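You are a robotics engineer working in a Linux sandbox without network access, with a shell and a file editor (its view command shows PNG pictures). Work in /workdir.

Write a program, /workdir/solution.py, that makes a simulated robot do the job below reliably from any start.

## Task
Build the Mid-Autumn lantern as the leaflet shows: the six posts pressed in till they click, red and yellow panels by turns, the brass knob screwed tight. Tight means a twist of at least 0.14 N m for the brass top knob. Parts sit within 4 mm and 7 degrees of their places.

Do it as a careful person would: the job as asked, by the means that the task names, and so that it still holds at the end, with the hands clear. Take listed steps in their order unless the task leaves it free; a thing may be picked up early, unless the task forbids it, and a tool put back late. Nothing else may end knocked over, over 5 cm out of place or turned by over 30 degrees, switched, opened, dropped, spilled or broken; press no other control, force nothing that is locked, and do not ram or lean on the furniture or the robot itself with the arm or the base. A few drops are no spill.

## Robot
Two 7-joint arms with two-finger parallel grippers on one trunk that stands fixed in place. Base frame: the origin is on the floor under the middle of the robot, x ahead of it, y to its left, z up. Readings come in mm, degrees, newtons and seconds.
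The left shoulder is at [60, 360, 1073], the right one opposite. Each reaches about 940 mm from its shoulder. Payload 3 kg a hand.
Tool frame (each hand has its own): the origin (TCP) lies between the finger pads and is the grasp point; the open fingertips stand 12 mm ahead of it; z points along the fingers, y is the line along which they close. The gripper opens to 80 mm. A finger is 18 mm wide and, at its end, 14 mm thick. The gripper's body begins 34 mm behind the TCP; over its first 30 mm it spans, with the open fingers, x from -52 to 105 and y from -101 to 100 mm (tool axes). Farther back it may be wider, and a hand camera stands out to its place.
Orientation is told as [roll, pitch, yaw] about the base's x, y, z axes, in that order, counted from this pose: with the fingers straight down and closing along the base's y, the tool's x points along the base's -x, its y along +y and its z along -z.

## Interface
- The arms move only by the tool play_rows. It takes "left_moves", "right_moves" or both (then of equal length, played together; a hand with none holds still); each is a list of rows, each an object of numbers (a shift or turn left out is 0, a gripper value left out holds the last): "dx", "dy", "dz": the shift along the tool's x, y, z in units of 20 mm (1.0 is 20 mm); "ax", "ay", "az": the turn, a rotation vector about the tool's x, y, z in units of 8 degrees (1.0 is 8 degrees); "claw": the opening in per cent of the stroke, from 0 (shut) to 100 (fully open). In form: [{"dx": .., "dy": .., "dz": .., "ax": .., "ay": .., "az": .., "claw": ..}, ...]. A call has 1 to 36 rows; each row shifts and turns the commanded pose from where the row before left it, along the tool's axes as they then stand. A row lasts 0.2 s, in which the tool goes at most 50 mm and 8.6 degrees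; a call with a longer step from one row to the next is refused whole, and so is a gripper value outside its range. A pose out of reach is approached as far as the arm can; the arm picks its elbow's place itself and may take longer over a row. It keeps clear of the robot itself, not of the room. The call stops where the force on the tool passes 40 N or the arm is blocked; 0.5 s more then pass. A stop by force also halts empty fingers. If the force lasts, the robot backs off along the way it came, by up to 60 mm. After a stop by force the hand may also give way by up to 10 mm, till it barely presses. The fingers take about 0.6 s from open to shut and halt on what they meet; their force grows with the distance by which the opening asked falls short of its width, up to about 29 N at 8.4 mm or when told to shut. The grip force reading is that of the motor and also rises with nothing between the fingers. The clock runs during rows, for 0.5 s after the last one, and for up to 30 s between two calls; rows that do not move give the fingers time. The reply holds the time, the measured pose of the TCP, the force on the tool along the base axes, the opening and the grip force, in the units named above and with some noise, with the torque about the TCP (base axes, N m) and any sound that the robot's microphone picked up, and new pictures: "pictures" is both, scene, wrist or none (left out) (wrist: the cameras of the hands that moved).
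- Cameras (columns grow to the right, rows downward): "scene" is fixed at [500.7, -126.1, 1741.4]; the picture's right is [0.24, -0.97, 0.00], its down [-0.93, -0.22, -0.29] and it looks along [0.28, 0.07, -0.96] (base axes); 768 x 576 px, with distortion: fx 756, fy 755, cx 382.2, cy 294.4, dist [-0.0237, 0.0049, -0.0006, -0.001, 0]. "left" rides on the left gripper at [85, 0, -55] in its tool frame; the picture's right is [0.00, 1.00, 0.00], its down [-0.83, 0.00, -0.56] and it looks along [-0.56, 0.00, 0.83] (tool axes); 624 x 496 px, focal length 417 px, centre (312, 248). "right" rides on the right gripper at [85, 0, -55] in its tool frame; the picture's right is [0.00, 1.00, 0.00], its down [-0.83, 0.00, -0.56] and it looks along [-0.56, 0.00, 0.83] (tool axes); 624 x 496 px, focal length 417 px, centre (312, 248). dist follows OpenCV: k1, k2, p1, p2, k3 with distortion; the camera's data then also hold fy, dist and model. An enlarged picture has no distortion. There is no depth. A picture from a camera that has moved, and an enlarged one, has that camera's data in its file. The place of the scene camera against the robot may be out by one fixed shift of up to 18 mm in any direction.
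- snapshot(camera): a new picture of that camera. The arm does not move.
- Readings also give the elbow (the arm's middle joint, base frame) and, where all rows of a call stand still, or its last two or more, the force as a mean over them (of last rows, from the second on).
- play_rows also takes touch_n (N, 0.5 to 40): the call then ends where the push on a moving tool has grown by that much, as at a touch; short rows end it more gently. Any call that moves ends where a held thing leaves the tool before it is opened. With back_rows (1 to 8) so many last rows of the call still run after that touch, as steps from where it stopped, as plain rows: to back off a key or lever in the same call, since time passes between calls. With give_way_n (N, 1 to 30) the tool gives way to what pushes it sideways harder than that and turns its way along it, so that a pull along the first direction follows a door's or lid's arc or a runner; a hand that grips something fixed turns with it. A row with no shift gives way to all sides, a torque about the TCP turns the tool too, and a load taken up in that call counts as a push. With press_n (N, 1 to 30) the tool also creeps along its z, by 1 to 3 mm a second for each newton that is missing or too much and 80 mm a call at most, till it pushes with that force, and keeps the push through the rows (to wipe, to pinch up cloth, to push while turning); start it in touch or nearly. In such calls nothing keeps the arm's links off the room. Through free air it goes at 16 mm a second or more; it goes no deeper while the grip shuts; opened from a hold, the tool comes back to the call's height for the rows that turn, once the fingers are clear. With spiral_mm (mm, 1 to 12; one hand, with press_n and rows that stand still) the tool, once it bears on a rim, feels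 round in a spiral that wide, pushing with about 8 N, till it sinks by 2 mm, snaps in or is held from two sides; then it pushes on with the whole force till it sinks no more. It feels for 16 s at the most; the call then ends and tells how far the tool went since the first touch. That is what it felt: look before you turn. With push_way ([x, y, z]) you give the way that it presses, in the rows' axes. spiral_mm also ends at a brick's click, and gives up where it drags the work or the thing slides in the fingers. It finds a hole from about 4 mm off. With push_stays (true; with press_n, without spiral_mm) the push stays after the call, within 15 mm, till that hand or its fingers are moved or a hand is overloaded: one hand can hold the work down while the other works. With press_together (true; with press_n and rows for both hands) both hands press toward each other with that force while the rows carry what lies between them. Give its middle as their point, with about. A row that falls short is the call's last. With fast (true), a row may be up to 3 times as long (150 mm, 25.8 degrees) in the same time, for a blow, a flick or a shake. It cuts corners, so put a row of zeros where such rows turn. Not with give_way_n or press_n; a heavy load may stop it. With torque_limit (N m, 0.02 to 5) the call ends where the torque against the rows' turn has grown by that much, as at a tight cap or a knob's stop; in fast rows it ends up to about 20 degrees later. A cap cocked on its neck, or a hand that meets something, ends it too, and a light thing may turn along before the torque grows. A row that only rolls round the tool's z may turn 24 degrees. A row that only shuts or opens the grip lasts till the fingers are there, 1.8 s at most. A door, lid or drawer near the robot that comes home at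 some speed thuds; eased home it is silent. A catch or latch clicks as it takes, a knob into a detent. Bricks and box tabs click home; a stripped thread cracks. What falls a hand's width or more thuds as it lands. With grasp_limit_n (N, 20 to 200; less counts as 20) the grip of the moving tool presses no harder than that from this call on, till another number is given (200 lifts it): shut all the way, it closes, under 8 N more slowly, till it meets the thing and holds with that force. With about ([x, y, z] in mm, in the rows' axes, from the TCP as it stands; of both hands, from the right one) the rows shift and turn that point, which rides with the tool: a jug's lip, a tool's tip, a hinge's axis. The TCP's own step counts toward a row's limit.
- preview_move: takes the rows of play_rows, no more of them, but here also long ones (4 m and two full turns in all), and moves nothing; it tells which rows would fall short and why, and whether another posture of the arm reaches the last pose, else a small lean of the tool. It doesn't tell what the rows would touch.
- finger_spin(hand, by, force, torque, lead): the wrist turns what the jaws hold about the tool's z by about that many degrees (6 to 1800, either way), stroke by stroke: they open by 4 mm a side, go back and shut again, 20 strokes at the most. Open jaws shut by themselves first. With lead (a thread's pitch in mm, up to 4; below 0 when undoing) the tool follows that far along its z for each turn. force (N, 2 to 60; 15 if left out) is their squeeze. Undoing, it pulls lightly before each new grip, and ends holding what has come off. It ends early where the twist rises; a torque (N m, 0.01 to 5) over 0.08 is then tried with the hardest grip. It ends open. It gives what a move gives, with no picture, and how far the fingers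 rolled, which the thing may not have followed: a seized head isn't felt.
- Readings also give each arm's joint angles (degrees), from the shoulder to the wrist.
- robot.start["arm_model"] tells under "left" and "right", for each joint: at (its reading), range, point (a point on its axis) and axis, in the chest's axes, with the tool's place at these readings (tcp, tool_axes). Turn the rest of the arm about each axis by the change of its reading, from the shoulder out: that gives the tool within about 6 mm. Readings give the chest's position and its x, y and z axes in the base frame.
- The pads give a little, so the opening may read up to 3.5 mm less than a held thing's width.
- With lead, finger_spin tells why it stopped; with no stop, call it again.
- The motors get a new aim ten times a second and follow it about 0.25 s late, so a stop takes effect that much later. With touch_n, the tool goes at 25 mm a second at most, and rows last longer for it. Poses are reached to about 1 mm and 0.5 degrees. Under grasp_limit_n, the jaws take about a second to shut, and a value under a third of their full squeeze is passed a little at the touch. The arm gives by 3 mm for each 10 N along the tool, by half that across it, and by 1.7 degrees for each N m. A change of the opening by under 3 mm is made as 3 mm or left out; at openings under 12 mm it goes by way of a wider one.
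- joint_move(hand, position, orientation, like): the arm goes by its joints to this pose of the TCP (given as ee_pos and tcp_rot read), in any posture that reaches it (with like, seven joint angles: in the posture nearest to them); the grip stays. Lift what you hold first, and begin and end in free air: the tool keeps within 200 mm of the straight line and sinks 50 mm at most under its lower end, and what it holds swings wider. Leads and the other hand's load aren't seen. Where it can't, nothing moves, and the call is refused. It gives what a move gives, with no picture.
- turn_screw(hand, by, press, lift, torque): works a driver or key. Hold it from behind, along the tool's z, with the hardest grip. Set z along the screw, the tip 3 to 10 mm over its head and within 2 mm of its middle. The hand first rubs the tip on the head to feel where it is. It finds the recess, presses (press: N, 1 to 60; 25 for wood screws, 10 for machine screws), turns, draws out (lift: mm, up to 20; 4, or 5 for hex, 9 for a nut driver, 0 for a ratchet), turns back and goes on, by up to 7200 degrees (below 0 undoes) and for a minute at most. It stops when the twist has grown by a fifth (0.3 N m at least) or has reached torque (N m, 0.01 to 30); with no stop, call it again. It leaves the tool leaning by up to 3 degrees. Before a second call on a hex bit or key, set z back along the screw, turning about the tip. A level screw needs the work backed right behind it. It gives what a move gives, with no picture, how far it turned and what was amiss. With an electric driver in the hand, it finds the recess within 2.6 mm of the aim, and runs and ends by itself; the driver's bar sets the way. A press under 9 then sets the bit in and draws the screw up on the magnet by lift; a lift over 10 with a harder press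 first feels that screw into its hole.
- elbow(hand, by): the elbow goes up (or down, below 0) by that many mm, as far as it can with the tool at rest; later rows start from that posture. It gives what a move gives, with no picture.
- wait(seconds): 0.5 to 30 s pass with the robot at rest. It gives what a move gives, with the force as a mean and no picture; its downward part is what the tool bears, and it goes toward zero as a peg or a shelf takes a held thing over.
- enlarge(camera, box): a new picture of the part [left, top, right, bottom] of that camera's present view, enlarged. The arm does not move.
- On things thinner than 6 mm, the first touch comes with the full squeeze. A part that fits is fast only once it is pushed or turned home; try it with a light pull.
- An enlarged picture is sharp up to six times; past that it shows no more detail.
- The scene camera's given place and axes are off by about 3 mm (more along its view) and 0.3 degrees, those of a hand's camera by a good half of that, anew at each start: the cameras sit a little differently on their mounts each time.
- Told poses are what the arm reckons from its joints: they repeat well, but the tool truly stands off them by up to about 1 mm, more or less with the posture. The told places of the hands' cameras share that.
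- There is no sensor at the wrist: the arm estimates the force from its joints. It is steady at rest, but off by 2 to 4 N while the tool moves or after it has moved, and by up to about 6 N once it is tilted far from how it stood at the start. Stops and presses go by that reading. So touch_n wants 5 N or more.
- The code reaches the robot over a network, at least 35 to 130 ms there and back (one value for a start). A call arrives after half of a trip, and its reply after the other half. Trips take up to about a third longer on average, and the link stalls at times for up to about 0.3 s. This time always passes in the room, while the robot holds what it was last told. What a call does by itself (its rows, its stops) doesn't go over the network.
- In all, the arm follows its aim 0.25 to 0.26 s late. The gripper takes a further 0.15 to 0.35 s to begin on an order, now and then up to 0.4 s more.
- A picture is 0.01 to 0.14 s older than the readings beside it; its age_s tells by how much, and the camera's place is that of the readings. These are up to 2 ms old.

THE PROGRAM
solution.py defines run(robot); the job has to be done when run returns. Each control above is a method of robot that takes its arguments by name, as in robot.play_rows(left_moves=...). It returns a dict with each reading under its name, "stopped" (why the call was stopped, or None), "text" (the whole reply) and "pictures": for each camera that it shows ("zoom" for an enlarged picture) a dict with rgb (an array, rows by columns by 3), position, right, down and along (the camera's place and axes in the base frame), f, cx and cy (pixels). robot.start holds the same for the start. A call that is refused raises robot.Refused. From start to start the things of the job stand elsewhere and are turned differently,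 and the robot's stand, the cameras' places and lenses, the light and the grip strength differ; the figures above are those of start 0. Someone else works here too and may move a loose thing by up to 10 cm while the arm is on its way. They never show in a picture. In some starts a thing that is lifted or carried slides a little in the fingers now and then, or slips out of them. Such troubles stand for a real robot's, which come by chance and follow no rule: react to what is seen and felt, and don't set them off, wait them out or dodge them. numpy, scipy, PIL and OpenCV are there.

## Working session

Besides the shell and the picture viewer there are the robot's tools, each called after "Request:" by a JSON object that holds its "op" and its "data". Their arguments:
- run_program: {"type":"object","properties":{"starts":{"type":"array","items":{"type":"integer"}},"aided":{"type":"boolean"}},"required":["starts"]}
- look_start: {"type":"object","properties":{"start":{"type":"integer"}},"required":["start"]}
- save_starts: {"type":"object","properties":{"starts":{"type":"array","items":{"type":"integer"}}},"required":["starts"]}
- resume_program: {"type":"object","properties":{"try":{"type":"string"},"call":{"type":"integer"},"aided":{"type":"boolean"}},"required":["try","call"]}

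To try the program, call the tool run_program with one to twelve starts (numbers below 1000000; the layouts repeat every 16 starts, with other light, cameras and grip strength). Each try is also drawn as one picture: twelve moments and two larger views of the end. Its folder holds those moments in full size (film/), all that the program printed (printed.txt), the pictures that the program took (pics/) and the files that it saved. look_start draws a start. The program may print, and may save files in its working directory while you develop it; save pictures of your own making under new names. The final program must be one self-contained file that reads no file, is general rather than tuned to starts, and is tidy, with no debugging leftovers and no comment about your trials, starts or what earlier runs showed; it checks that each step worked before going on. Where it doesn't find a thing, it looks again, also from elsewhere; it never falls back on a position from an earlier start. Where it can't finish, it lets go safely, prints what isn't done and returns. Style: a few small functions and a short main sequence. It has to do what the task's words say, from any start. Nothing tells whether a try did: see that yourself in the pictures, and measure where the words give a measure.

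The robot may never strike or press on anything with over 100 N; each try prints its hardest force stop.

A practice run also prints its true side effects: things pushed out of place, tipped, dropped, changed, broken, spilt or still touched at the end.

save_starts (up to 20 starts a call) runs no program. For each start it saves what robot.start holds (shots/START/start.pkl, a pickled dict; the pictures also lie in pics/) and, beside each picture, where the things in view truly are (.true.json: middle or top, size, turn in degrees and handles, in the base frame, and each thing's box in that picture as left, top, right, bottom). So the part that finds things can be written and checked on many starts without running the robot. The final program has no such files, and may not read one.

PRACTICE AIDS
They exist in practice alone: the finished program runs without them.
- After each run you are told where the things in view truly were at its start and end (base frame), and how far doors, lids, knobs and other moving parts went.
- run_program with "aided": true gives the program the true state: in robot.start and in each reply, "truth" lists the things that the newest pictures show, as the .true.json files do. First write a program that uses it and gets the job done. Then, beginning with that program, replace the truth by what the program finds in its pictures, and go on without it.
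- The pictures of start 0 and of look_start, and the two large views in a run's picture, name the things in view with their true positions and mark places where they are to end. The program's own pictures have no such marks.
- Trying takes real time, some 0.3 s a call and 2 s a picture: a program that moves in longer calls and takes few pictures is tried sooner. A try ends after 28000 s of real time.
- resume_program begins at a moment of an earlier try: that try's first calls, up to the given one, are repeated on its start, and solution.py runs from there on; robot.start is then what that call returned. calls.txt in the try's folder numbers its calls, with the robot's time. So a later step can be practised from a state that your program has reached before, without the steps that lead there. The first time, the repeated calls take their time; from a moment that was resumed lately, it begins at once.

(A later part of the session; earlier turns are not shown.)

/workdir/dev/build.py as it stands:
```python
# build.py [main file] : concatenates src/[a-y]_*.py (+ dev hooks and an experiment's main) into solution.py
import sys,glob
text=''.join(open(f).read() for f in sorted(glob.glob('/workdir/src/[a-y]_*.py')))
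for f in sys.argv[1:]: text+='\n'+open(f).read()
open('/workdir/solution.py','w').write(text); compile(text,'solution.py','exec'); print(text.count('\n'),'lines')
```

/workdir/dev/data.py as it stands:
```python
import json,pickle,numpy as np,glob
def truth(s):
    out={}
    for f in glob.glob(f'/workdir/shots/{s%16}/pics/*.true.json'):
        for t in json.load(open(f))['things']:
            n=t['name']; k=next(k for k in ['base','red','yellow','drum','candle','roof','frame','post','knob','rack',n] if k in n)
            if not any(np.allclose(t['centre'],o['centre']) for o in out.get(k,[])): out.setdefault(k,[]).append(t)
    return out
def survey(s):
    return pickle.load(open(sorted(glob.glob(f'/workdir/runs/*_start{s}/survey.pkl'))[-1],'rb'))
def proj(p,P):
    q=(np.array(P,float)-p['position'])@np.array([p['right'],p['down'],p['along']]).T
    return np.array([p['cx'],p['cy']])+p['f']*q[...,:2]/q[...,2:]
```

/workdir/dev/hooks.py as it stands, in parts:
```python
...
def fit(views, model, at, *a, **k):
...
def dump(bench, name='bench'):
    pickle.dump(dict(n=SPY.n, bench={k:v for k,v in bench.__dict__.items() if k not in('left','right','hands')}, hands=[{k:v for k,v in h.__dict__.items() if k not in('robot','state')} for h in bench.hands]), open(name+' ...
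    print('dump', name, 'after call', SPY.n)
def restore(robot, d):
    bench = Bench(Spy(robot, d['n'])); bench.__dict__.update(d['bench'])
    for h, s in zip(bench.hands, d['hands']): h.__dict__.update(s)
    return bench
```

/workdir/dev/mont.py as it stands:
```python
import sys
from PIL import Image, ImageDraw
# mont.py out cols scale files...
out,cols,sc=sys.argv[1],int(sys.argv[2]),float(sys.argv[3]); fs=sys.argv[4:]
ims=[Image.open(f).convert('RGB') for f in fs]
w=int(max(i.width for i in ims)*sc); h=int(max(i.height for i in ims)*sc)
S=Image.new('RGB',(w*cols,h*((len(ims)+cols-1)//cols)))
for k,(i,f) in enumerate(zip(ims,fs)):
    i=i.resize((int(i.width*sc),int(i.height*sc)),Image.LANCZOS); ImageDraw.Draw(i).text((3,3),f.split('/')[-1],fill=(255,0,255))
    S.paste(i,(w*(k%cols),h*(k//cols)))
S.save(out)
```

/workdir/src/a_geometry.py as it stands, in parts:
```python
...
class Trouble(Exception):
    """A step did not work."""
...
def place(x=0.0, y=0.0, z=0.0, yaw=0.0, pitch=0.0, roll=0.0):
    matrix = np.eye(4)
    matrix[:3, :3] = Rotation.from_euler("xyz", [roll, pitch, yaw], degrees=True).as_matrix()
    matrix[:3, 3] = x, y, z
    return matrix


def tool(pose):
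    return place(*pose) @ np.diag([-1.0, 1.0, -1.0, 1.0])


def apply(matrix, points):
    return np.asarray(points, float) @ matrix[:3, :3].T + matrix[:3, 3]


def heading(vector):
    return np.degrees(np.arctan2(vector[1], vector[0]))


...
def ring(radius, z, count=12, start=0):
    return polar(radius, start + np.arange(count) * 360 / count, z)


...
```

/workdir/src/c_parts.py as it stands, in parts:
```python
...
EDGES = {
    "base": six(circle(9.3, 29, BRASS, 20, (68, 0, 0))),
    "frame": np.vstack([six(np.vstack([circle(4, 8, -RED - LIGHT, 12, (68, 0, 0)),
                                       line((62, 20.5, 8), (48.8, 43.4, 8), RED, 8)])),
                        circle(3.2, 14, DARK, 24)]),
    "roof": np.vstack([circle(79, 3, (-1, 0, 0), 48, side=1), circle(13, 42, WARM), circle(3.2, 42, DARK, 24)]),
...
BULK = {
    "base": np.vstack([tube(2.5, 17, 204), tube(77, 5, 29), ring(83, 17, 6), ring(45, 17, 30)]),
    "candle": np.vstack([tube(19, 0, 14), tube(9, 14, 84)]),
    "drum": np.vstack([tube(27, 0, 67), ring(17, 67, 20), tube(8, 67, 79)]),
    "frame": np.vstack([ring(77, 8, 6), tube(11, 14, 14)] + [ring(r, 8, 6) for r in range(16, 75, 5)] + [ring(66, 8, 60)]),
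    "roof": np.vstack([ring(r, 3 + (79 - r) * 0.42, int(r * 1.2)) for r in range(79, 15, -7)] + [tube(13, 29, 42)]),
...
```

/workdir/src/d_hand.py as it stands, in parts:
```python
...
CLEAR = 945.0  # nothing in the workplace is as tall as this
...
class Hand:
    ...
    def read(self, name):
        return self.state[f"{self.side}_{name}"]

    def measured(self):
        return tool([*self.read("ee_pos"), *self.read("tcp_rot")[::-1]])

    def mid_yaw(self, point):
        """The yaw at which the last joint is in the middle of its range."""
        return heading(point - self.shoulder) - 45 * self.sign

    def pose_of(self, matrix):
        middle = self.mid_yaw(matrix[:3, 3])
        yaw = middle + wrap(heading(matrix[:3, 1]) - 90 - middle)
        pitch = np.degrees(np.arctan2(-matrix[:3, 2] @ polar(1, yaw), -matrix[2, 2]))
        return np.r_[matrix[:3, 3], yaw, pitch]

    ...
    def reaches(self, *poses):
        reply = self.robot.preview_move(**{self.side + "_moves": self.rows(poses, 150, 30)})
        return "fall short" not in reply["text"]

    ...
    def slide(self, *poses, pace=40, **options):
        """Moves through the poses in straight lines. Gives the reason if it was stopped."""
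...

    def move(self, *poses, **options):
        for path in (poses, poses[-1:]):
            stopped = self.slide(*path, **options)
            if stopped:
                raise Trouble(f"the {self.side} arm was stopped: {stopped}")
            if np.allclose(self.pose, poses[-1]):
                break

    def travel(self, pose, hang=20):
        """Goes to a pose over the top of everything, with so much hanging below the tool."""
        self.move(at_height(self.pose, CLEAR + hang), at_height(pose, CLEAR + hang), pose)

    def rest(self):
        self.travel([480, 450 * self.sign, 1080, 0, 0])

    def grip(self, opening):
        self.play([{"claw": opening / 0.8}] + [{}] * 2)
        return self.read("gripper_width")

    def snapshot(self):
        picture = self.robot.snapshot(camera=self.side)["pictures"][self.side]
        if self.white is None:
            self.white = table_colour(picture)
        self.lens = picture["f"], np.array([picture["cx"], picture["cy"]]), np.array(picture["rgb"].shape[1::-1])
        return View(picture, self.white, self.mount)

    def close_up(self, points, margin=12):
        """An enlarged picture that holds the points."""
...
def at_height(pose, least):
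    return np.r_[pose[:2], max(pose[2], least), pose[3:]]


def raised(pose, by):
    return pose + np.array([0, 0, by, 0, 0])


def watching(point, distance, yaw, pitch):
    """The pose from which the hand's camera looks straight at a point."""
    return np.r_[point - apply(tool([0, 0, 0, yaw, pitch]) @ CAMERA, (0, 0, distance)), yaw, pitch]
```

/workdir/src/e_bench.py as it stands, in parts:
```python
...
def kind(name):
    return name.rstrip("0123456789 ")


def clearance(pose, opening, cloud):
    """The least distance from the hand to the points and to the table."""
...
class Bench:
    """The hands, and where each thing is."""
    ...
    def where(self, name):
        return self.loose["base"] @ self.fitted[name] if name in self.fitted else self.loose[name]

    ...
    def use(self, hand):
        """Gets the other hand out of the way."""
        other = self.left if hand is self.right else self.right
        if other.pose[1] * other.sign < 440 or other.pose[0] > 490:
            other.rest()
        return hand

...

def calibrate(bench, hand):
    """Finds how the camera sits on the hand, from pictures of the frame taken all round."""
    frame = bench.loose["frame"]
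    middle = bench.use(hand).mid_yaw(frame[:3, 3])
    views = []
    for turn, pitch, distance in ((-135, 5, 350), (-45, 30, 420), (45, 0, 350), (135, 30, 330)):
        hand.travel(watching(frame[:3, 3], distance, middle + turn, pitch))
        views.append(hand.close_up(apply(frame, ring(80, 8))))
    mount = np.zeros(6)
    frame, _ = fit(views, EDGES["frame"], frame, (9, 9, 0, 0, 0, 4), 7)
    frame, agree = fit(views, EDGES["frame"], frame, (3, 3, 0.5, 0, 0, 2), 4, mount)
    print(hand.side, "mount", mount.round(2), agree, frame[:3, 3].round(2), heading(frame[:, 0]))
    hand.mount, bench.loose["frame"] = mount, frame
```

```bash
cd /workdir; python - <<'E'
s=open('src/d_hand.py').read()
a=s.index('    def move(self'); b=s.index('    def travel(')
s=s[:a]+'''    def move(self, *poses, **options):
        """Moves through free air, and makes sure that the last pose is reached."""
        for pose in poses[:-1]:
            if self.ease(pose) < 0:
                raise Trouble(f"the {self.side} arm would be overstretched")
        for path in (poses, poses[-1:], poses[-1:]):
            stopped = self.slide(*path, **options)
            gap = np.linalg.norm(self.pose - poses[-1])
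            if stopped or gap > 10:
                raise Trouble(f"the {self.side} arm did not get there: {stopped or 'out of reach'}")
            if gap == 0:
                break

'''+s[b:]
s=s.replace('''        for pose in poses[:-1]:
            if self.ease(pose) < 0:
                raise Trouble(f"the {self.side} arm would be overstretched")
''','')
open('src/d_hand.py','w').write(s)
s=open('src/e_bench.py').read()
a=s.index('def calibrate(')
s=s[:a]+'''def calibrate(bench, hand, name):
    """Finds how the camera sits on the hand, from pictures of a thing taken all round."""
    at, views, mount = bench.loose[name], [], np.zeros(6)
    middle = bench.use(hand).mid_yaw(at[:3, 3])
    for turn, pitch, distance in ((-125, 5, 370), (-45, 30, 430), (45, 0, 370), (125, 30, 350)):
        poses = [watching(at[:3, 3], distance, middle + turn * hand.sign, p) for p in (pitch, 20, 10, 0, -10, 40)]
        hand.travel(max(poses, key=lambda pose: min(hand.ease(pose), 15)))
        views.append(hand.close_up(apply(at, ring(80, 15))))
    at, _ = fit(views, EDGES[name], at, (9, 9, 0, 0, 0, 4), 7)
    at, agree = fit(views, EDGES[name], at, (3, 3, 0.5, 0, 0, 2), 4, mount)
    print(hand.side, "mount", mount.round(2), agree, at[:3, 3].round(2), heading(at[:, 0]))
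    hand.mount, bench.loose[name] = mount, at

'''
open('src/e_bench.py','w').write(s)
E
cat > src/f_carry.py <<'E'

# ---------------------------------------------------------------- picking up and putting down

# name: (width between the pads, opening, turn after which it looks the same, poses of the hand on it)
HOLDS = {
    "candle": (15.5, 36, 15, [(0, 0, 79, 0, pitch) for pitch in (45, 55)]),
    "drum": (14.4, 34, 15, [(0, 0, 80, 0, pitch) for pitch in (45, 55)]),
    "base": (4.7, 30, 360, [(0, 0, 190, yaw, pitch) for pitch in (20, -20, 30, -30) for yaw in range(0, 360, 15)]),
    "frame": (20.9, 40, 60, [(0, 0, 20.5, 30, 0)]),
    "roof": (25.2, 44, 15, [(0, 0, 43, 0, pitch) for pitch in (0, 12, -12, 22, -22)]),
    "post": (11.9, 26, 15, [(0, 0, 111, 0, pitch) for pitch in (0, 12, -12, 22, -22, 30, -30)]),
    "panel": (3.2, 16, 180, [(0, 0, 114, 0, 0)]),
    "lying knob": (21, 42, 360, [(0, 0, 14, yaw, 0) for yaw in (0, 180)]),
}


def on(hand, at, hold):
    """The pose of the hand that holds a thing at this place."""
    return hand.pose_of(at @ tool(hold))


def ranked(hand, name, at, hold, cloud):
    """All ways to stand the hand on a thing with this hold, the best first: (merit, pose)."""
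    _, opening, period, _ = HOLDS[kind(name)]
    ways = []
    for turn in range(0, 360, period):
        pose = on(hand, at @ place(yaw=turn), hold)
        ease = min(hand.ease(pose), hand.ease(at_height(pose, CLEAR + hold[2])))
        if ease > 0:
            merit = min(clearance(pose, opening, cloud), ease / 2, 10)
            ways.append((merit - abs(pose[3] - hand.mid_yaw(pose[:3])) / 200, pose))
    return sorted(ways, key=lambda way: -way[0])


def plan(bench, name, goal, hands):
    """Chooses a hand, its hold, and its poses where the thing is and where it is to go."""
    cloud, plans = bench.cloud(name), []
    for hand in hands:
        for rank, hold in enumerate(HOLDS[kind(name)][3]):
            ends = [ranked(hand, name, at, hold, cloud) for at in (bench.where(name), goal)]
            if all(ends):
                plans.append((min(ends[0][0][0], ends[1][0][0]) - abs(hold[4]) / 10, hand, hold, ends))
    for merit, hand, hold, ends in sorted(plans, key=lambda entry: -entry[0])[:12]:
        usable = lambda pose: hand.reaches(at_height(pose, CLEAR + hold[2]), pose)
        poses = [next((pose for merit, pose in ways if merit > 0 and usable(pose)), None) for ways in ends]
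        if all(pose is not None for pose in poses):
            print("plan", name, hand.side, hold, merit, *poses)
            return hand, hold, *poses
    raise Trouble(f"no way to carry the {name}")

E
cat > dev/x2.py <<'E'
def run(robot):
    bench=restore(robot,pickle.load(open('/workdir/runs/008_start0/bench.pkl','rb')))
    for name,z in (('candle',17),('drum',34)):
        hand,hold,src,dst=plan(bench,name,bench.where('base')@place(z=z),[bench.left])
        bench.use(hand); hand.grip(70)
        hand.travel(at_height(src,CLEAR))
        at=bench.where(name); v=hand.close_up(apply(at,BULK[name]))
        at,ag=fit([v],EDGES[name],at,(5,5,0,0,0,0),5)
        src[:3]=apply(at,hold[:3]); hand.grip(HOLDS[name][1]); hand.move(raised(src,30)); hand.move(src,touch_n=8)
        hand.grip(0); held=np.linalg.inv(hand.measured())@at
        hand.move(raised(src,40))
        hand.travel(at_height(dst,CLEAR+80))
        now=hand.measured()@held; v=hand.close_up(apply(now,BULK[name]))
        now2,ag=fit([v],EDGES[name],now,(3,1,3,1,3,0),3)
        base=bench.where('base'); v=hand.close_up(apply(base,ring(80,29)))
        base,ag=fit([v],EDGES['base'],base,(5,5,0,0,0,3),4); bench.loose['base']=base
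        dst[:3]=apply(base,np.array(hold[:3])+(0,0,z))
        hand.move(at_height(dst,924+hold[2]+6)); hand.snapshot()
        print(hand.slide(at_height(dst,850 if name=='candle' else 845),touch_n=7), hand.pose)
        hand.snapshot(); hand.grip(30); hand.move(at_height(hand.pose,960)); hand.snapshot()
        del bench.loose[name]; bench.fitted[name]=place(z=z)
    dump(bench)
E
python dev/build.py dev/hooks.py dev/x2.py
```

```text
657 lines
```

Request:
{"op": "resume_program", "data": {"try": "008_start0", "call": 30}}

```text
start 0: the program crashed; ended at 72 s after 17 calls; force stops 0; side effects: none; picture: runs/009_start0/film.png
truly, at the start (base frame, mm): lantern base middle [824.0, -41.0, 822.0], turned -94.0 degrees; red silk panel middle [626.0, -97.0, 790.0], turned 9.0 degrees; yellow silk panel middle [644.0, -207.0, 790.0], turned 9.0 degrees; red silk panel middle [632.0, -132.0, 790.0], turned 9.0 degrees; shadow drum middle [664.0, 267.0, 759.0], turned 13.0 degrees; yellow silk panel middle [650.0, -244.0, 790.0], turned 9.0 degrees; red silk panel middle [638.0, -169.0, 790.0], turned 9.0 degrees; yellow silk panel middle [657.0, -284.0, 790.0], turned 9.0 degrees; green lantern roof middle [805.0, 195.0, 741.0], turned -90.0 degrees; electric candle middle [674.0, 192.0, 762.0], turned 8.0 degrees; six-sided top frame middle [655.0, 75.0, 727.0], turned -90.0 degrees; bamboo post middle [755.0, -202.0, 797.0], turned 3.0 degrees; bamboo post middle [757.0, -244.0, 797.0], turned 3.0 degrees; bamboo post middle [759.0, -286.0, 797.0], turned 3.0 degrees; bamboo post middle [761.0, -328.0, 797.0], turned 3.0 degrees; bamboo post middle [763.0, -370.0, 797.0], turned 3.0 degrees
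truly, at the end (base frame, mm): lantern base middle [824.0, -41.0, 822.0], turned -94.0 degrees; red silk panel middle [626.0, -97.0, 790.0], turned 9.0 degrees; yellow silk panel middle [644.0, -207.0, 790.0], turned 9.0 degrees; red silk panel middle [632.0, -132.0, 790.0], turned 9.0 degrees; shadow drum middle [664.0, 267.0, 759.0], turned 13.0 degrees; yellow silk panel middle [650.0, -244.0, 790.0], turned 9.0 degrees; red silk panel middle [638.0, -169.0, 790.0], turned 9.0 degrees; yellow silk panel middle [657.0, -284.0, 790.0], turned 9.0 degrees; green lantern roof middle [805.0, 195.0, 741.0], turned -90.0 degrees; electric candle middle [674.0, 192.0, 762.0], turned 8.0 degrees; six-sided top frame middle [655.0, 75.0, 727.0], turned -90.0 degrees; bamboo post middle [755.0, -202.0, 797.0], turned 3.0 degrees; bamboo post middle [757.0, -244.0, 797.0], turned 3.0 degrees; bamboo post middle [759.0, -286.0, 797.0], turned 3.0 degrees; bamboo post middle [761.0, -328.0, 797.0], turned 3.0 degrees; bamboo post middle [763.0, -370.0, 797.0], turned 3.0 degrees
Traceback (most recent call last):
  File "solution.py", line 639, in run
    hand,hold,src,dst=plan(bench,name,bench.where('base')@place(z=z),[bench.left])
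                      ~~~~^^^^^^^^^^^^^^^^^^^^^^^^^^^^^^^^^^^^^^^^^^^^^^^^^^^^^^^^
  File "solution.py", line 591, in plan
    raise Trouble(f"no way to carry the {name}")
<run_path>.Trouble: no way to carry the candle
```

```bash
cd /workdir; cat runs/009_start0/log.txt | cut -c1-260 | head -20; cat > tmp/t4.py <<'E'
exec(open('/workdir/dev/load.py').read())
exec(open('/workdir/dev/hooks.py').read().split('class Spy')[0])
class Fake:
    def __init__(s): s.start=pickle.load(open('shots/0/start.pkl','rb'))
d=pickle.load(open('runs/008_start0/bench.pkl','rb')); b=Bench(Fake()); b.__dict__.update(d['bench'])
c=b.cloud('candle'); print(len(c),c.min(0),c.max(0))
for hold in HOLDS['candle'][3]:
  for at in (b.where('candle'),b.where('base')@place(z=17)):
    for m,p in ranked(b.left,'candle',at,hold,c)[:6]: print(round(m,1),p,b.left.ease(p))
E
python tmp/t4.py
```

```text
31 l preview_move 5 {} left hand would fall short: row 4, 5 (row 4: the arm would meet the other arm; short by 87.0 mm and 0.0 degrees; no clear posture reaches the last pos [0.7s]
32 l preview_move 5 {} left hand would fall short: row 3, 4, 5 (row 3: the arm would meet the other arm; short by 14.0 mm and 4.0 degrees; no clear posture reaches the last  [0.5s]
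33 l preview_move 6 {} left hand would fall short: row 4, 5, 6 (row 4: the arm would meet the other arm; short by 23.0 mm and 7.0 degrees; no clear posture reaches the last  [0.5s]
34 l preview_move 6 {} left hand would fall short: row 4, 5, 6 (row 4: the arm would meet the other arm; short by 15.0 mm and 5.0 degrees; no clear posture reaches the last  [0.6s]
35 l preview_move 7 {} left hand would fall short: row 5, 6, 7 (row 5: the arm would meet the other arm; short by 13.0 mm and 5.0 degrees; no clear posture reaches the last  [0.8s]
36 l preview_move 7 {} left hand would fall short: row 5, 6, 7 (row 5: the arm would meet the other arm; short by 4.0 mm and 2.0 degrees; no clear posture reaches the last p [0.7s]
37 l preview_move 8 {} left hand would fall short: row 7, 8 (row 7: the arm would meet the other arm; short by 95.0 mm and 0.0 degrees; no clear posture reaches the last pos [0.7s]
38 l preview_move 8 {} left hand would fall short: row 7, 8 (row 7: the arm would meet the other arm; short by 53.0 mm and 0.0 degrees; another posture of the arm reaches th [0.5s]
39 l preview_move 5 {} every row is in reach [0.2s]
40 l preview_move 6 {} left hand would fall short: row 4, 5, 6 (row 4: joint 1 at its end (1 is at the shoulder); short by 33.0 mm and 10.0 degrees; no clear posture reaches [0.4s]
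41 l preview_move 6 {} left hand would fall short: row 4, 5, 6 (row 4: the arm would meet the other arm; short by 47.0 mm and 15.0 degrees; no clear posture reaches the last [0.5s]
42 l preview_move 6 {} left hand would fall short: row 4, 5, 6 (row 4: the arm would meet the other arm; short by 51.0 mm and 19.0 degrees; no clear posture reaches the last [0.4s]
43 l preview_move 7 {} left hand would fall short: row 5, 6, 7 (row 5: the arm would meet the other arm; short by 43.0 mm and 17.0 degrees; no clear posture reaches the last [0.6s]
44 l preview_move 7 {} left hand would fall short: row 5, 6, 7 (row 5: the arm would meet the other arm; short by 50.0 mm and 23.0 degrees; another posture of the arm reache [0.5s]
45 l preview_move 8 {} left hand would fall short: row 6, 7, 8 (row 6: the arm would meet the other arm; short by 20.0 mm and 10.0 degrees; another posture of the arm reache [0.6s]
46 l preview_move 8 {} left hand would fall short: row 7, 8 (row 7: the arm would meet the other arm; short by 76.0 mm and 0.0 degrees; another posture of the arm reaches th [0.7s]
47 l preview_move 9 {} every row is in reach [0.1s]
9547 [ 560.   -462.66  720.  ] [911.5  321.97 996.  ]
10.0 [673.7 191.3 799.  -60.   45. ] 31.385845903584027
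9.9 [673.7 191.3 799.  -75.   45. ] 61.666091575023415
9.9 [673.7 191.3 799.  -90.   45. ] 96.63050851994694
9.8 [ 673.7  191.3  799.  -105.    45. ] 133.63280611398034
9.7 [ 673.7  191.3  799.  -120.    45. ] 169.60925546312103
9.6 [ 673.7  191.3  799.  -135.    45. ] 201.1885841782879
-8.3 [ 822.5  -42.5  816.  -199.7   45. ] 35.48725992150992
-8.5 [ 822.5  -42.5  816.  -184.7   45. ] 31.374608144371905
-8.6 [ 822.5  -42.5  816.  -169.7   45. ] 19.969631446233166
-8.6 [ 822.5  -42.5  816.  -214.7   45. ] 24.384532712717544
9.9 [673.7 191.3 799.  -75.   55. ] 37.97463097768184
9.9 [673.7 191.3 799.  -90.   55. ] 78.76087147881424
9.8 [ 673.7  191.3  799.  -105.    55. ] 121.939081100399
9.7 [ 673.7  191.3  799.  -120.    55. ] 163.98564366453695
9.6 [ 673.7  191.3  799.  -135.    55. ] 200.8212375518478
9.6 [ 673.7  191.3  799.  -150.    55. ] 181.11117682307622
-13.2 [ 822.5  -42.5  816.  -199.7   55. ] 36.74659722774447
-13.3 [ 822.5  -42.5  816.  -184.7   55. ] 36.253420439252864
-13.4 [ 822.5  -42.5  816.  -154.7   55. ] 4.019121132997725
-13.4 [ 822.5  -42.5  816.  -169.7   55. ] 26.292895540804466
-13.5 [ 822.5  -42.5  816.  -214.7   55. ] 24.384532712717544
```

```bash
cd /workdir; python - <<'E'
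s=open('src/f_carry.py').read()
s=s.replace("usable = lambda pose: hand.reaches(","usable = lambda pose: bench.use(hand).reaches(")
s=s.replace("ways.append((merit - abs(pose[3] - hand.mid_yaw(pose[:3])) / 200, pose))","ways.append((merit + min(ease, 120) / 100, pose))")
open('src/f_carry.py','w').write(s)
s=open('dev/x2.py').read()
s=s.replace("bench.where('base')@place(z=z),[bench.left]","bench.where('base')@place(z=42),[bench.left]").replace("at_height(dst,850 if name=='candle' else 845)","at_height(dst,841)")
open('dev/x2.py','w').write(s)
E
python dev/build.py dev/hooks.py dev/x2.py
```

```text
657 lines
```

Request:
{"op": "resume_program", "data": {"try": "008_start0", "call": 30}}

```text
start 0: the program crashed; ended at 128 s after 33 calls; force stops 0; side effects: none; picture: runs/010_start0/film.png
truly, at the start (base frame, mm): lantern base middle [824.0, -41.0, 822.0], turned -94.0 degrees; red silk panel middle [626.0, -97.0, 790.0], turned 9.0 degrees; yellow silk panel middle [644.0, -207.0, 790.0], turned 9.0 degrees; red silk panel middle [632.0, -132.0, 790.0], turned 9.0 degrees; shadow drum middle [664.0, 267.0, 759.0], turned 13.0 degrees; yellow silk panel middle [650.0, -244.0, 790.0], turned 9.0 degrees; red silk panel middle [638.0, -169.0, 790.0], turned 9.0 degrees; yellow silk panel middle [657.0, -284.0, 790.0], turned 9.0 degrees; green lantern roof middle [805.0, 195.0, 741.0], turned -90.0 degrees; electric candle middle [674.0, 192.0, 762.0], turned 8.0 degrees; six-sided top frame middle [655.0, 75.0, 727.0], turned -90.0 degrees; bamboo post middle [755.0, -202.0, 797.0], turned 3.0 degrees; bamboo post middle [757.0, -244.0, 797.0], turned 3.0 degrees; bamboo post middle [759.0, -286.0, 797.0], turned 3.0 degrees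; bamboo post middle [761.0, -328.0, 797.0], turned 3.0 degrees; bamboo post middle [763.0, -370.0, 797.0], turned 3.0 degrees
truly, at the end (base frame, mm): lantern base middle [822.0, -40.0, 822.0], turned -94.0 degrees; red silk panel middle [626.0, -97.0, 790.0], turned 9.0 degrees; yellow silk panel middle [644.0, -207.0, 790.0], turned 9.0 degrees; red silk panel middle [632.0, -132.0, 790.0], turned 9.0 degrees; shadow drum middle [664.0, 267.0, 759.0], turned 13.0 degrees; yellow silk panel middle [650.0, -244.0, 790.0], turned 9.0 degrees; red silk panel middle [638.0, -169.0, 790.0], turned 9.0 degrees; yellow silk panel middle [657.0, -284.0, 790.0], turned 9.0 degrees; green lantern roof middle [805.0, 195.0, 741.0], turned -90.0 degrees; electric candle middle [822.0, -41.0, 778.0], turned -18.0 degrees; six-sided top frame middle [655.0, 75.0, 727.0], turned -90.0 degrees; bamboo post middle [755.0, -202.0, 797.0], turned 3.0 degrees; bamboo post middle [757.0, -244.0, 797.0], turned 3.0 degrees; bamboo post middle [759.0, -286.0, 797.0], turned 3.0 degrees; bamboo post middle [761.0, -328.0, 797.0], turned 3.0 degrees; bamboo post middle [763.0, -370.0, 797.0], turned 3.0 degrees
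plan candle left (0, 0, 79, 0, 45) 4.062286231406958 [ 673.7  191.3  799.  -165.    45. ] [ 822.5  -42.5  841.  -199.7   45. ]
None [ 823.29  -41.02  841.   -199.7    45.  ]
plan drum left (0, 0, 80, 0, 45) 4.060448772355468 [ 665.6  265.   800.  -135.    45. ] [ 823.29  -41.02  842.   -199.1    45.  ]
Traceback (most recent call last):
  File "solution.py", line 644, in run
    src[:3]=apply(at,hold[:3]); hand.grip(HOLDS[name][1]); hand.move(raised(src,30)); hand.move(src,touch_n=8)
                                                                                      ~~~~~~~~~^^^^^^^^^^^^^^^
  File "solution.py", line 413, in move
    raise Trouble(f"the {self.side} arm did not get there: {stopped or 'out of reach'}")
<run_path>.Trouble: the left arm did not get there: stopped in row 2 (left hand): the force on the tool changed by as much as was asked; the commanded pose now lies on the row's line, as far along as the tool got
```

```bash
cd /workdir; cat runs/010_start0/log.txt | cut -c1-250; ls runs/010_start0 runs/010_start0/pics | tr '\n' ' '; python dev/mont.py tmp/m.png 4 0.7 runs/010_start0/f0*.jpg $(ls runs/010_start0/pics/*left.png | tail -3)
```

```text
31 r play_rows 36 {} t78.0 [480.2, -449.7, 1081.1] [0.0, 0.0, 0.2] F[-0.1, 1.3, 0.9] w79.9 g0.2 q[-16.3, -21.0, 4.0, 139.2, 1.6, 61.7, -13.5]  [] [9.8s]
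32 r play_rows 3 {} t79.2 [480.1, -449.7, 1080.2] [0.0, 0.0, -0.3] F[0.1, 0.8, 1.7] w79.9 g0.1 q[-16.4, -20.9, 4.0, 139.3, 1.6, 61.5, -13.0]  [] [1.8s]
33 l preview_move 8 {} every row is in reach [0.3s]
34 l preview_move 9 {} every row is in reach [0.2s]
35 l play_rows 3 {} t81.0 [479.4, 450.0, 1080.2] [0.0, 0.1, 0.1] F[-0.5, -0.8, 0.0] w69.8 g0.1 q[2.8, -21.6, -13.9, 139.3, -5.8, 61.9, -7.3]  [] [1.6s]
36 l play_rows 29 {} t87.4 [673.0, 191.4, 943.9] [-0.2, 45.1, -165.0] F[1.1, 0.3, -0.9] w69.8 g0.2 q[19.7, 17.6, -5.6, 121.4, -89.1, 19.2, -68.1]  [] [7.4s]
37 l play_rows 3 {} t88.7 [674.1, 191.9, 945.2] [-0.1, 45.1, -165.0] F[0.8, -0.1, -1.3] w69.8 g0.0 q[19.6, 17.6, -5.6, 121.3, -88.8, 19.2, -68.5]  [] [1.6s]
38 l enlarge 0 {'camera': 'left', 'box': [256, 314, 370, 404]}  [0.7s]
   fit [38] [674.19 191.87 720.  ] rpy[0. 0. 0.] moved[0.49 0.57 0.  ] agree 0.90
39 l play_rows 3 {} t90.5 [674.1, 191.9, 945.2] [-0.1, 45.1, -165.0] F[0.8, 0.0, -1.3] w36.0 g0.1 q[19.6, 17.6, -5.6, 121.3, -88.8, 19.2, -68.5]  [] [2.0s]
40 l play_rows 5 {} t92.1 [674.5, 191.7, 829.3] [-0.2, 45.1, -165.0] F[1.1, 1.6, -0.6] w36.0 g0.1 q[20.2, 32.4, -5.5, 114.6, -109.3, 20.2, -44.8]  [] [1.8s]
41 l play_rows 3 {'touch_n': 8} t94.3 [674.6, 192.1, 799.4] [-0.2, 45.1, -165.0] F[0.0, 1.0, -0.8] w36.0 g0.1 q[19.8, 36.4, -4.8, 112.5, -113.5, 21.1, -40.1]  [] [2.2s]
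42 l play_rows 3 {} t96.1 [674.6, 192.1, 799.4] [-0.1, 45.1, -164.9] F[0.1, 1.0, -0.7] w16.2 g29.0 q[19.8, 36.4, -4.8, 112.5, -113.5, 21.1, -40.0]  [] [3.2s]
43 l play_rows 4 {} t97.5 [673.9, 192.0, 839.3] [-0.1, 45.1, -165.0] F[0.3, 2.5, -0.5] w16.2 g29.0 q[20.2, 31.0, -5.6, 115.3, -107.9, 19.9, -46.5]  [] [3.5s]
44 l play_rows 15 {} t101.2 [822.9, -42.1, 1026.0] [0.2, 45.0, 160.4] F[-0.2, 1.7, -1.0] w16.2 g28.8 q[11.3, 48.1, 22.4, 72.1, -48.6, 22.0, -140.5]  [] [8.2s]
45 l enlarge 0 {'camera': 'left', 'box': [177, 281, 448, 496]}  [1.2s]
   fit [45] [822.63 -42.24 948.07] rpy[  0.12   0.21 -34.91] moved[0.42 0.05 1.47] agree 0.75
46 l enlarge 0 {'camera': 'left', 'box': [180, 251, 443, 461]}  [1.0s]
   fit [46] [823.29 -41.02 720.  ] rpy[ 0.   0.  25.9] moved[0.79 1.48 0.  ] agree 0.55
47 l play_rows 3 {} t102.8 [823.7, -41.1, 1010.2] [0.2, 45.0, 160.5] F[0.1, 1.2, -1.8] w16.2 g28.8 q[11.7, 49.3, 21.3, 72.1, -49.5, 20.7, -139.4]  [] [2.8s]
48 l play_rows 3 {} t104.2 [823.5, -41.0, 1009.0] [0.2, 45.0, 160.4] F[0.3, 1.4, -1.7] w16.2 g28.9 q[11.8, 49.3, 21.2, 72.1, -49.6, 20.6, -139.4]  [] [2.7s]
49 l snapshot 0 {'camera': 'left'}  [0.8s]
50 l play_rows 7 {'touch_n': 7} t112.1 [822.8, -40.7, 840.4] [0.2, 45.0, 160.4] F[1.0, 0.3, -1.3] w15.5 g29.0 q[18.6, 65.9, 9.2, 63.9, -57.2, 9.2, -127.1]  [] [20.9s]
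51 l snapshot 0 {'camera': 'left'}  [1.1s]
52 l play_rows 3 {} t113.8 [822.8, -40.7, 840.4] [0.2, 45.0, 160.4] F[0.9, 0.4, -1.0] w29.5 g0.1 q[18.6, 65.9, 9.2, 63.8, -57.2, 9.2, -127.1]  [] [2.6s]
53 l play_rows 5 {} t115.5 [822.9, -40.4, 959.7] [0.2, 45.0, 160.4] F[1.4, 1.5, -1.4] w29.5 g0.1 q[13.6, 53.1, 17.6, 71.7, -52.6, 16.5, -135.2]  [] [2.5s]
54 l snapshot 0 {'camera': 'left'}  [0.7s]
55 l preview_move 5 {} every row is in reach [0.4s]
56 l preview_move 3 {} every row is in reach [0.2s]
57 l play_rows 3 {} t117.6 [822.9, -40.4, 959.5] [0.2, 45.0, 160.4] F[1.4, 1.5, -1.4] w69.5 g0.2 q[13.7, 53.1, 17.5, 71.7, -52.6, 16.5, -135.1]  [] [1.8s]
58 l play_rows 14 {} t121.0 [666.6, 265.8, 944.6] [-0.1, 44.9, -135.3] F[0.4, 1.2, -0.1] w69.5 g0.1 q[25.3, 16.6, -11.4, 122.6, -69.1, 37.3, -64.0]  [] [4.6s]
59 l play_rows 3 {} t122.2 [665.7, 265.6, 944.6] [-0.1, 44.9, -135.3] F[0.4, 1.3, -0.3] w69.5 g0.1 q[25.4, 16.4, -11.4, 122.8, -69.2, 37.3, -63.9]  [] [1.7s]
60 l enlarge 0 {'camera': 'left', 'box': [231, 300, 395, 430]}  [0.7s]
   fit [60] [664.39 266.99 720.  ] rpy[0. 0. 0.] moved[-1.21  1.99  0.  ] agree 1.00
61 l play_rows 3 {} t124.0 [665.7, 265.4, 945.5] [-0.1, 44.9, -135.3] F[0.3, 1.2, -0.5] w33.5 g0.0 q[25.4, 16.3, -11.4, 122.8, -69.1, 37.4, -64.1]  [] [2.6s]
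62 l play_rows 5 {} t125.6 [664.2, 267.5, 830.3] [-0.1, 45.0, -135.1] F[0.7, 1.1, 0.3] w33.5 g0.1 q[28.5, 31.2, -15.8, 118.9, -78.9, 31.0, -48.2]  [] [2.1s]
63 l play_rows 3 {'touch_n': 8} t127.7 [664.4, 267.2, 802.1] [-0.1, 45.0, -135.1] F[0.7, 1.6, 0.4] w33.5 g0.0 q[28.5, 35.2, -16.0, 117.0, -81.0, 30.1, -44.6] stopped in row 2 (left hand): the force on the tool changed by as much as was asked; the com
runs/010_start0: calls.txt f0038.jpg f0045.jpg f0046.jpg f0060.jpg film film.png log.txt pics printed.txt solution.py v0038.pkl v0045.pkl v0046.pkl v0049.pkl v0051.pkl v0054.pkl v0060.pkl  runs/010_start0/pics: 041_zoom.json 041_zoom.png 051_zoom.json 051_zoom.png 060_zoom.json 060_zoom.png 061_zoom.json 061_zoom.png 064_left.json 064_left.png 067_left.json 067_left.png 070_left.json 070_left.png 077_zoom.json 077_zoom.png 
```

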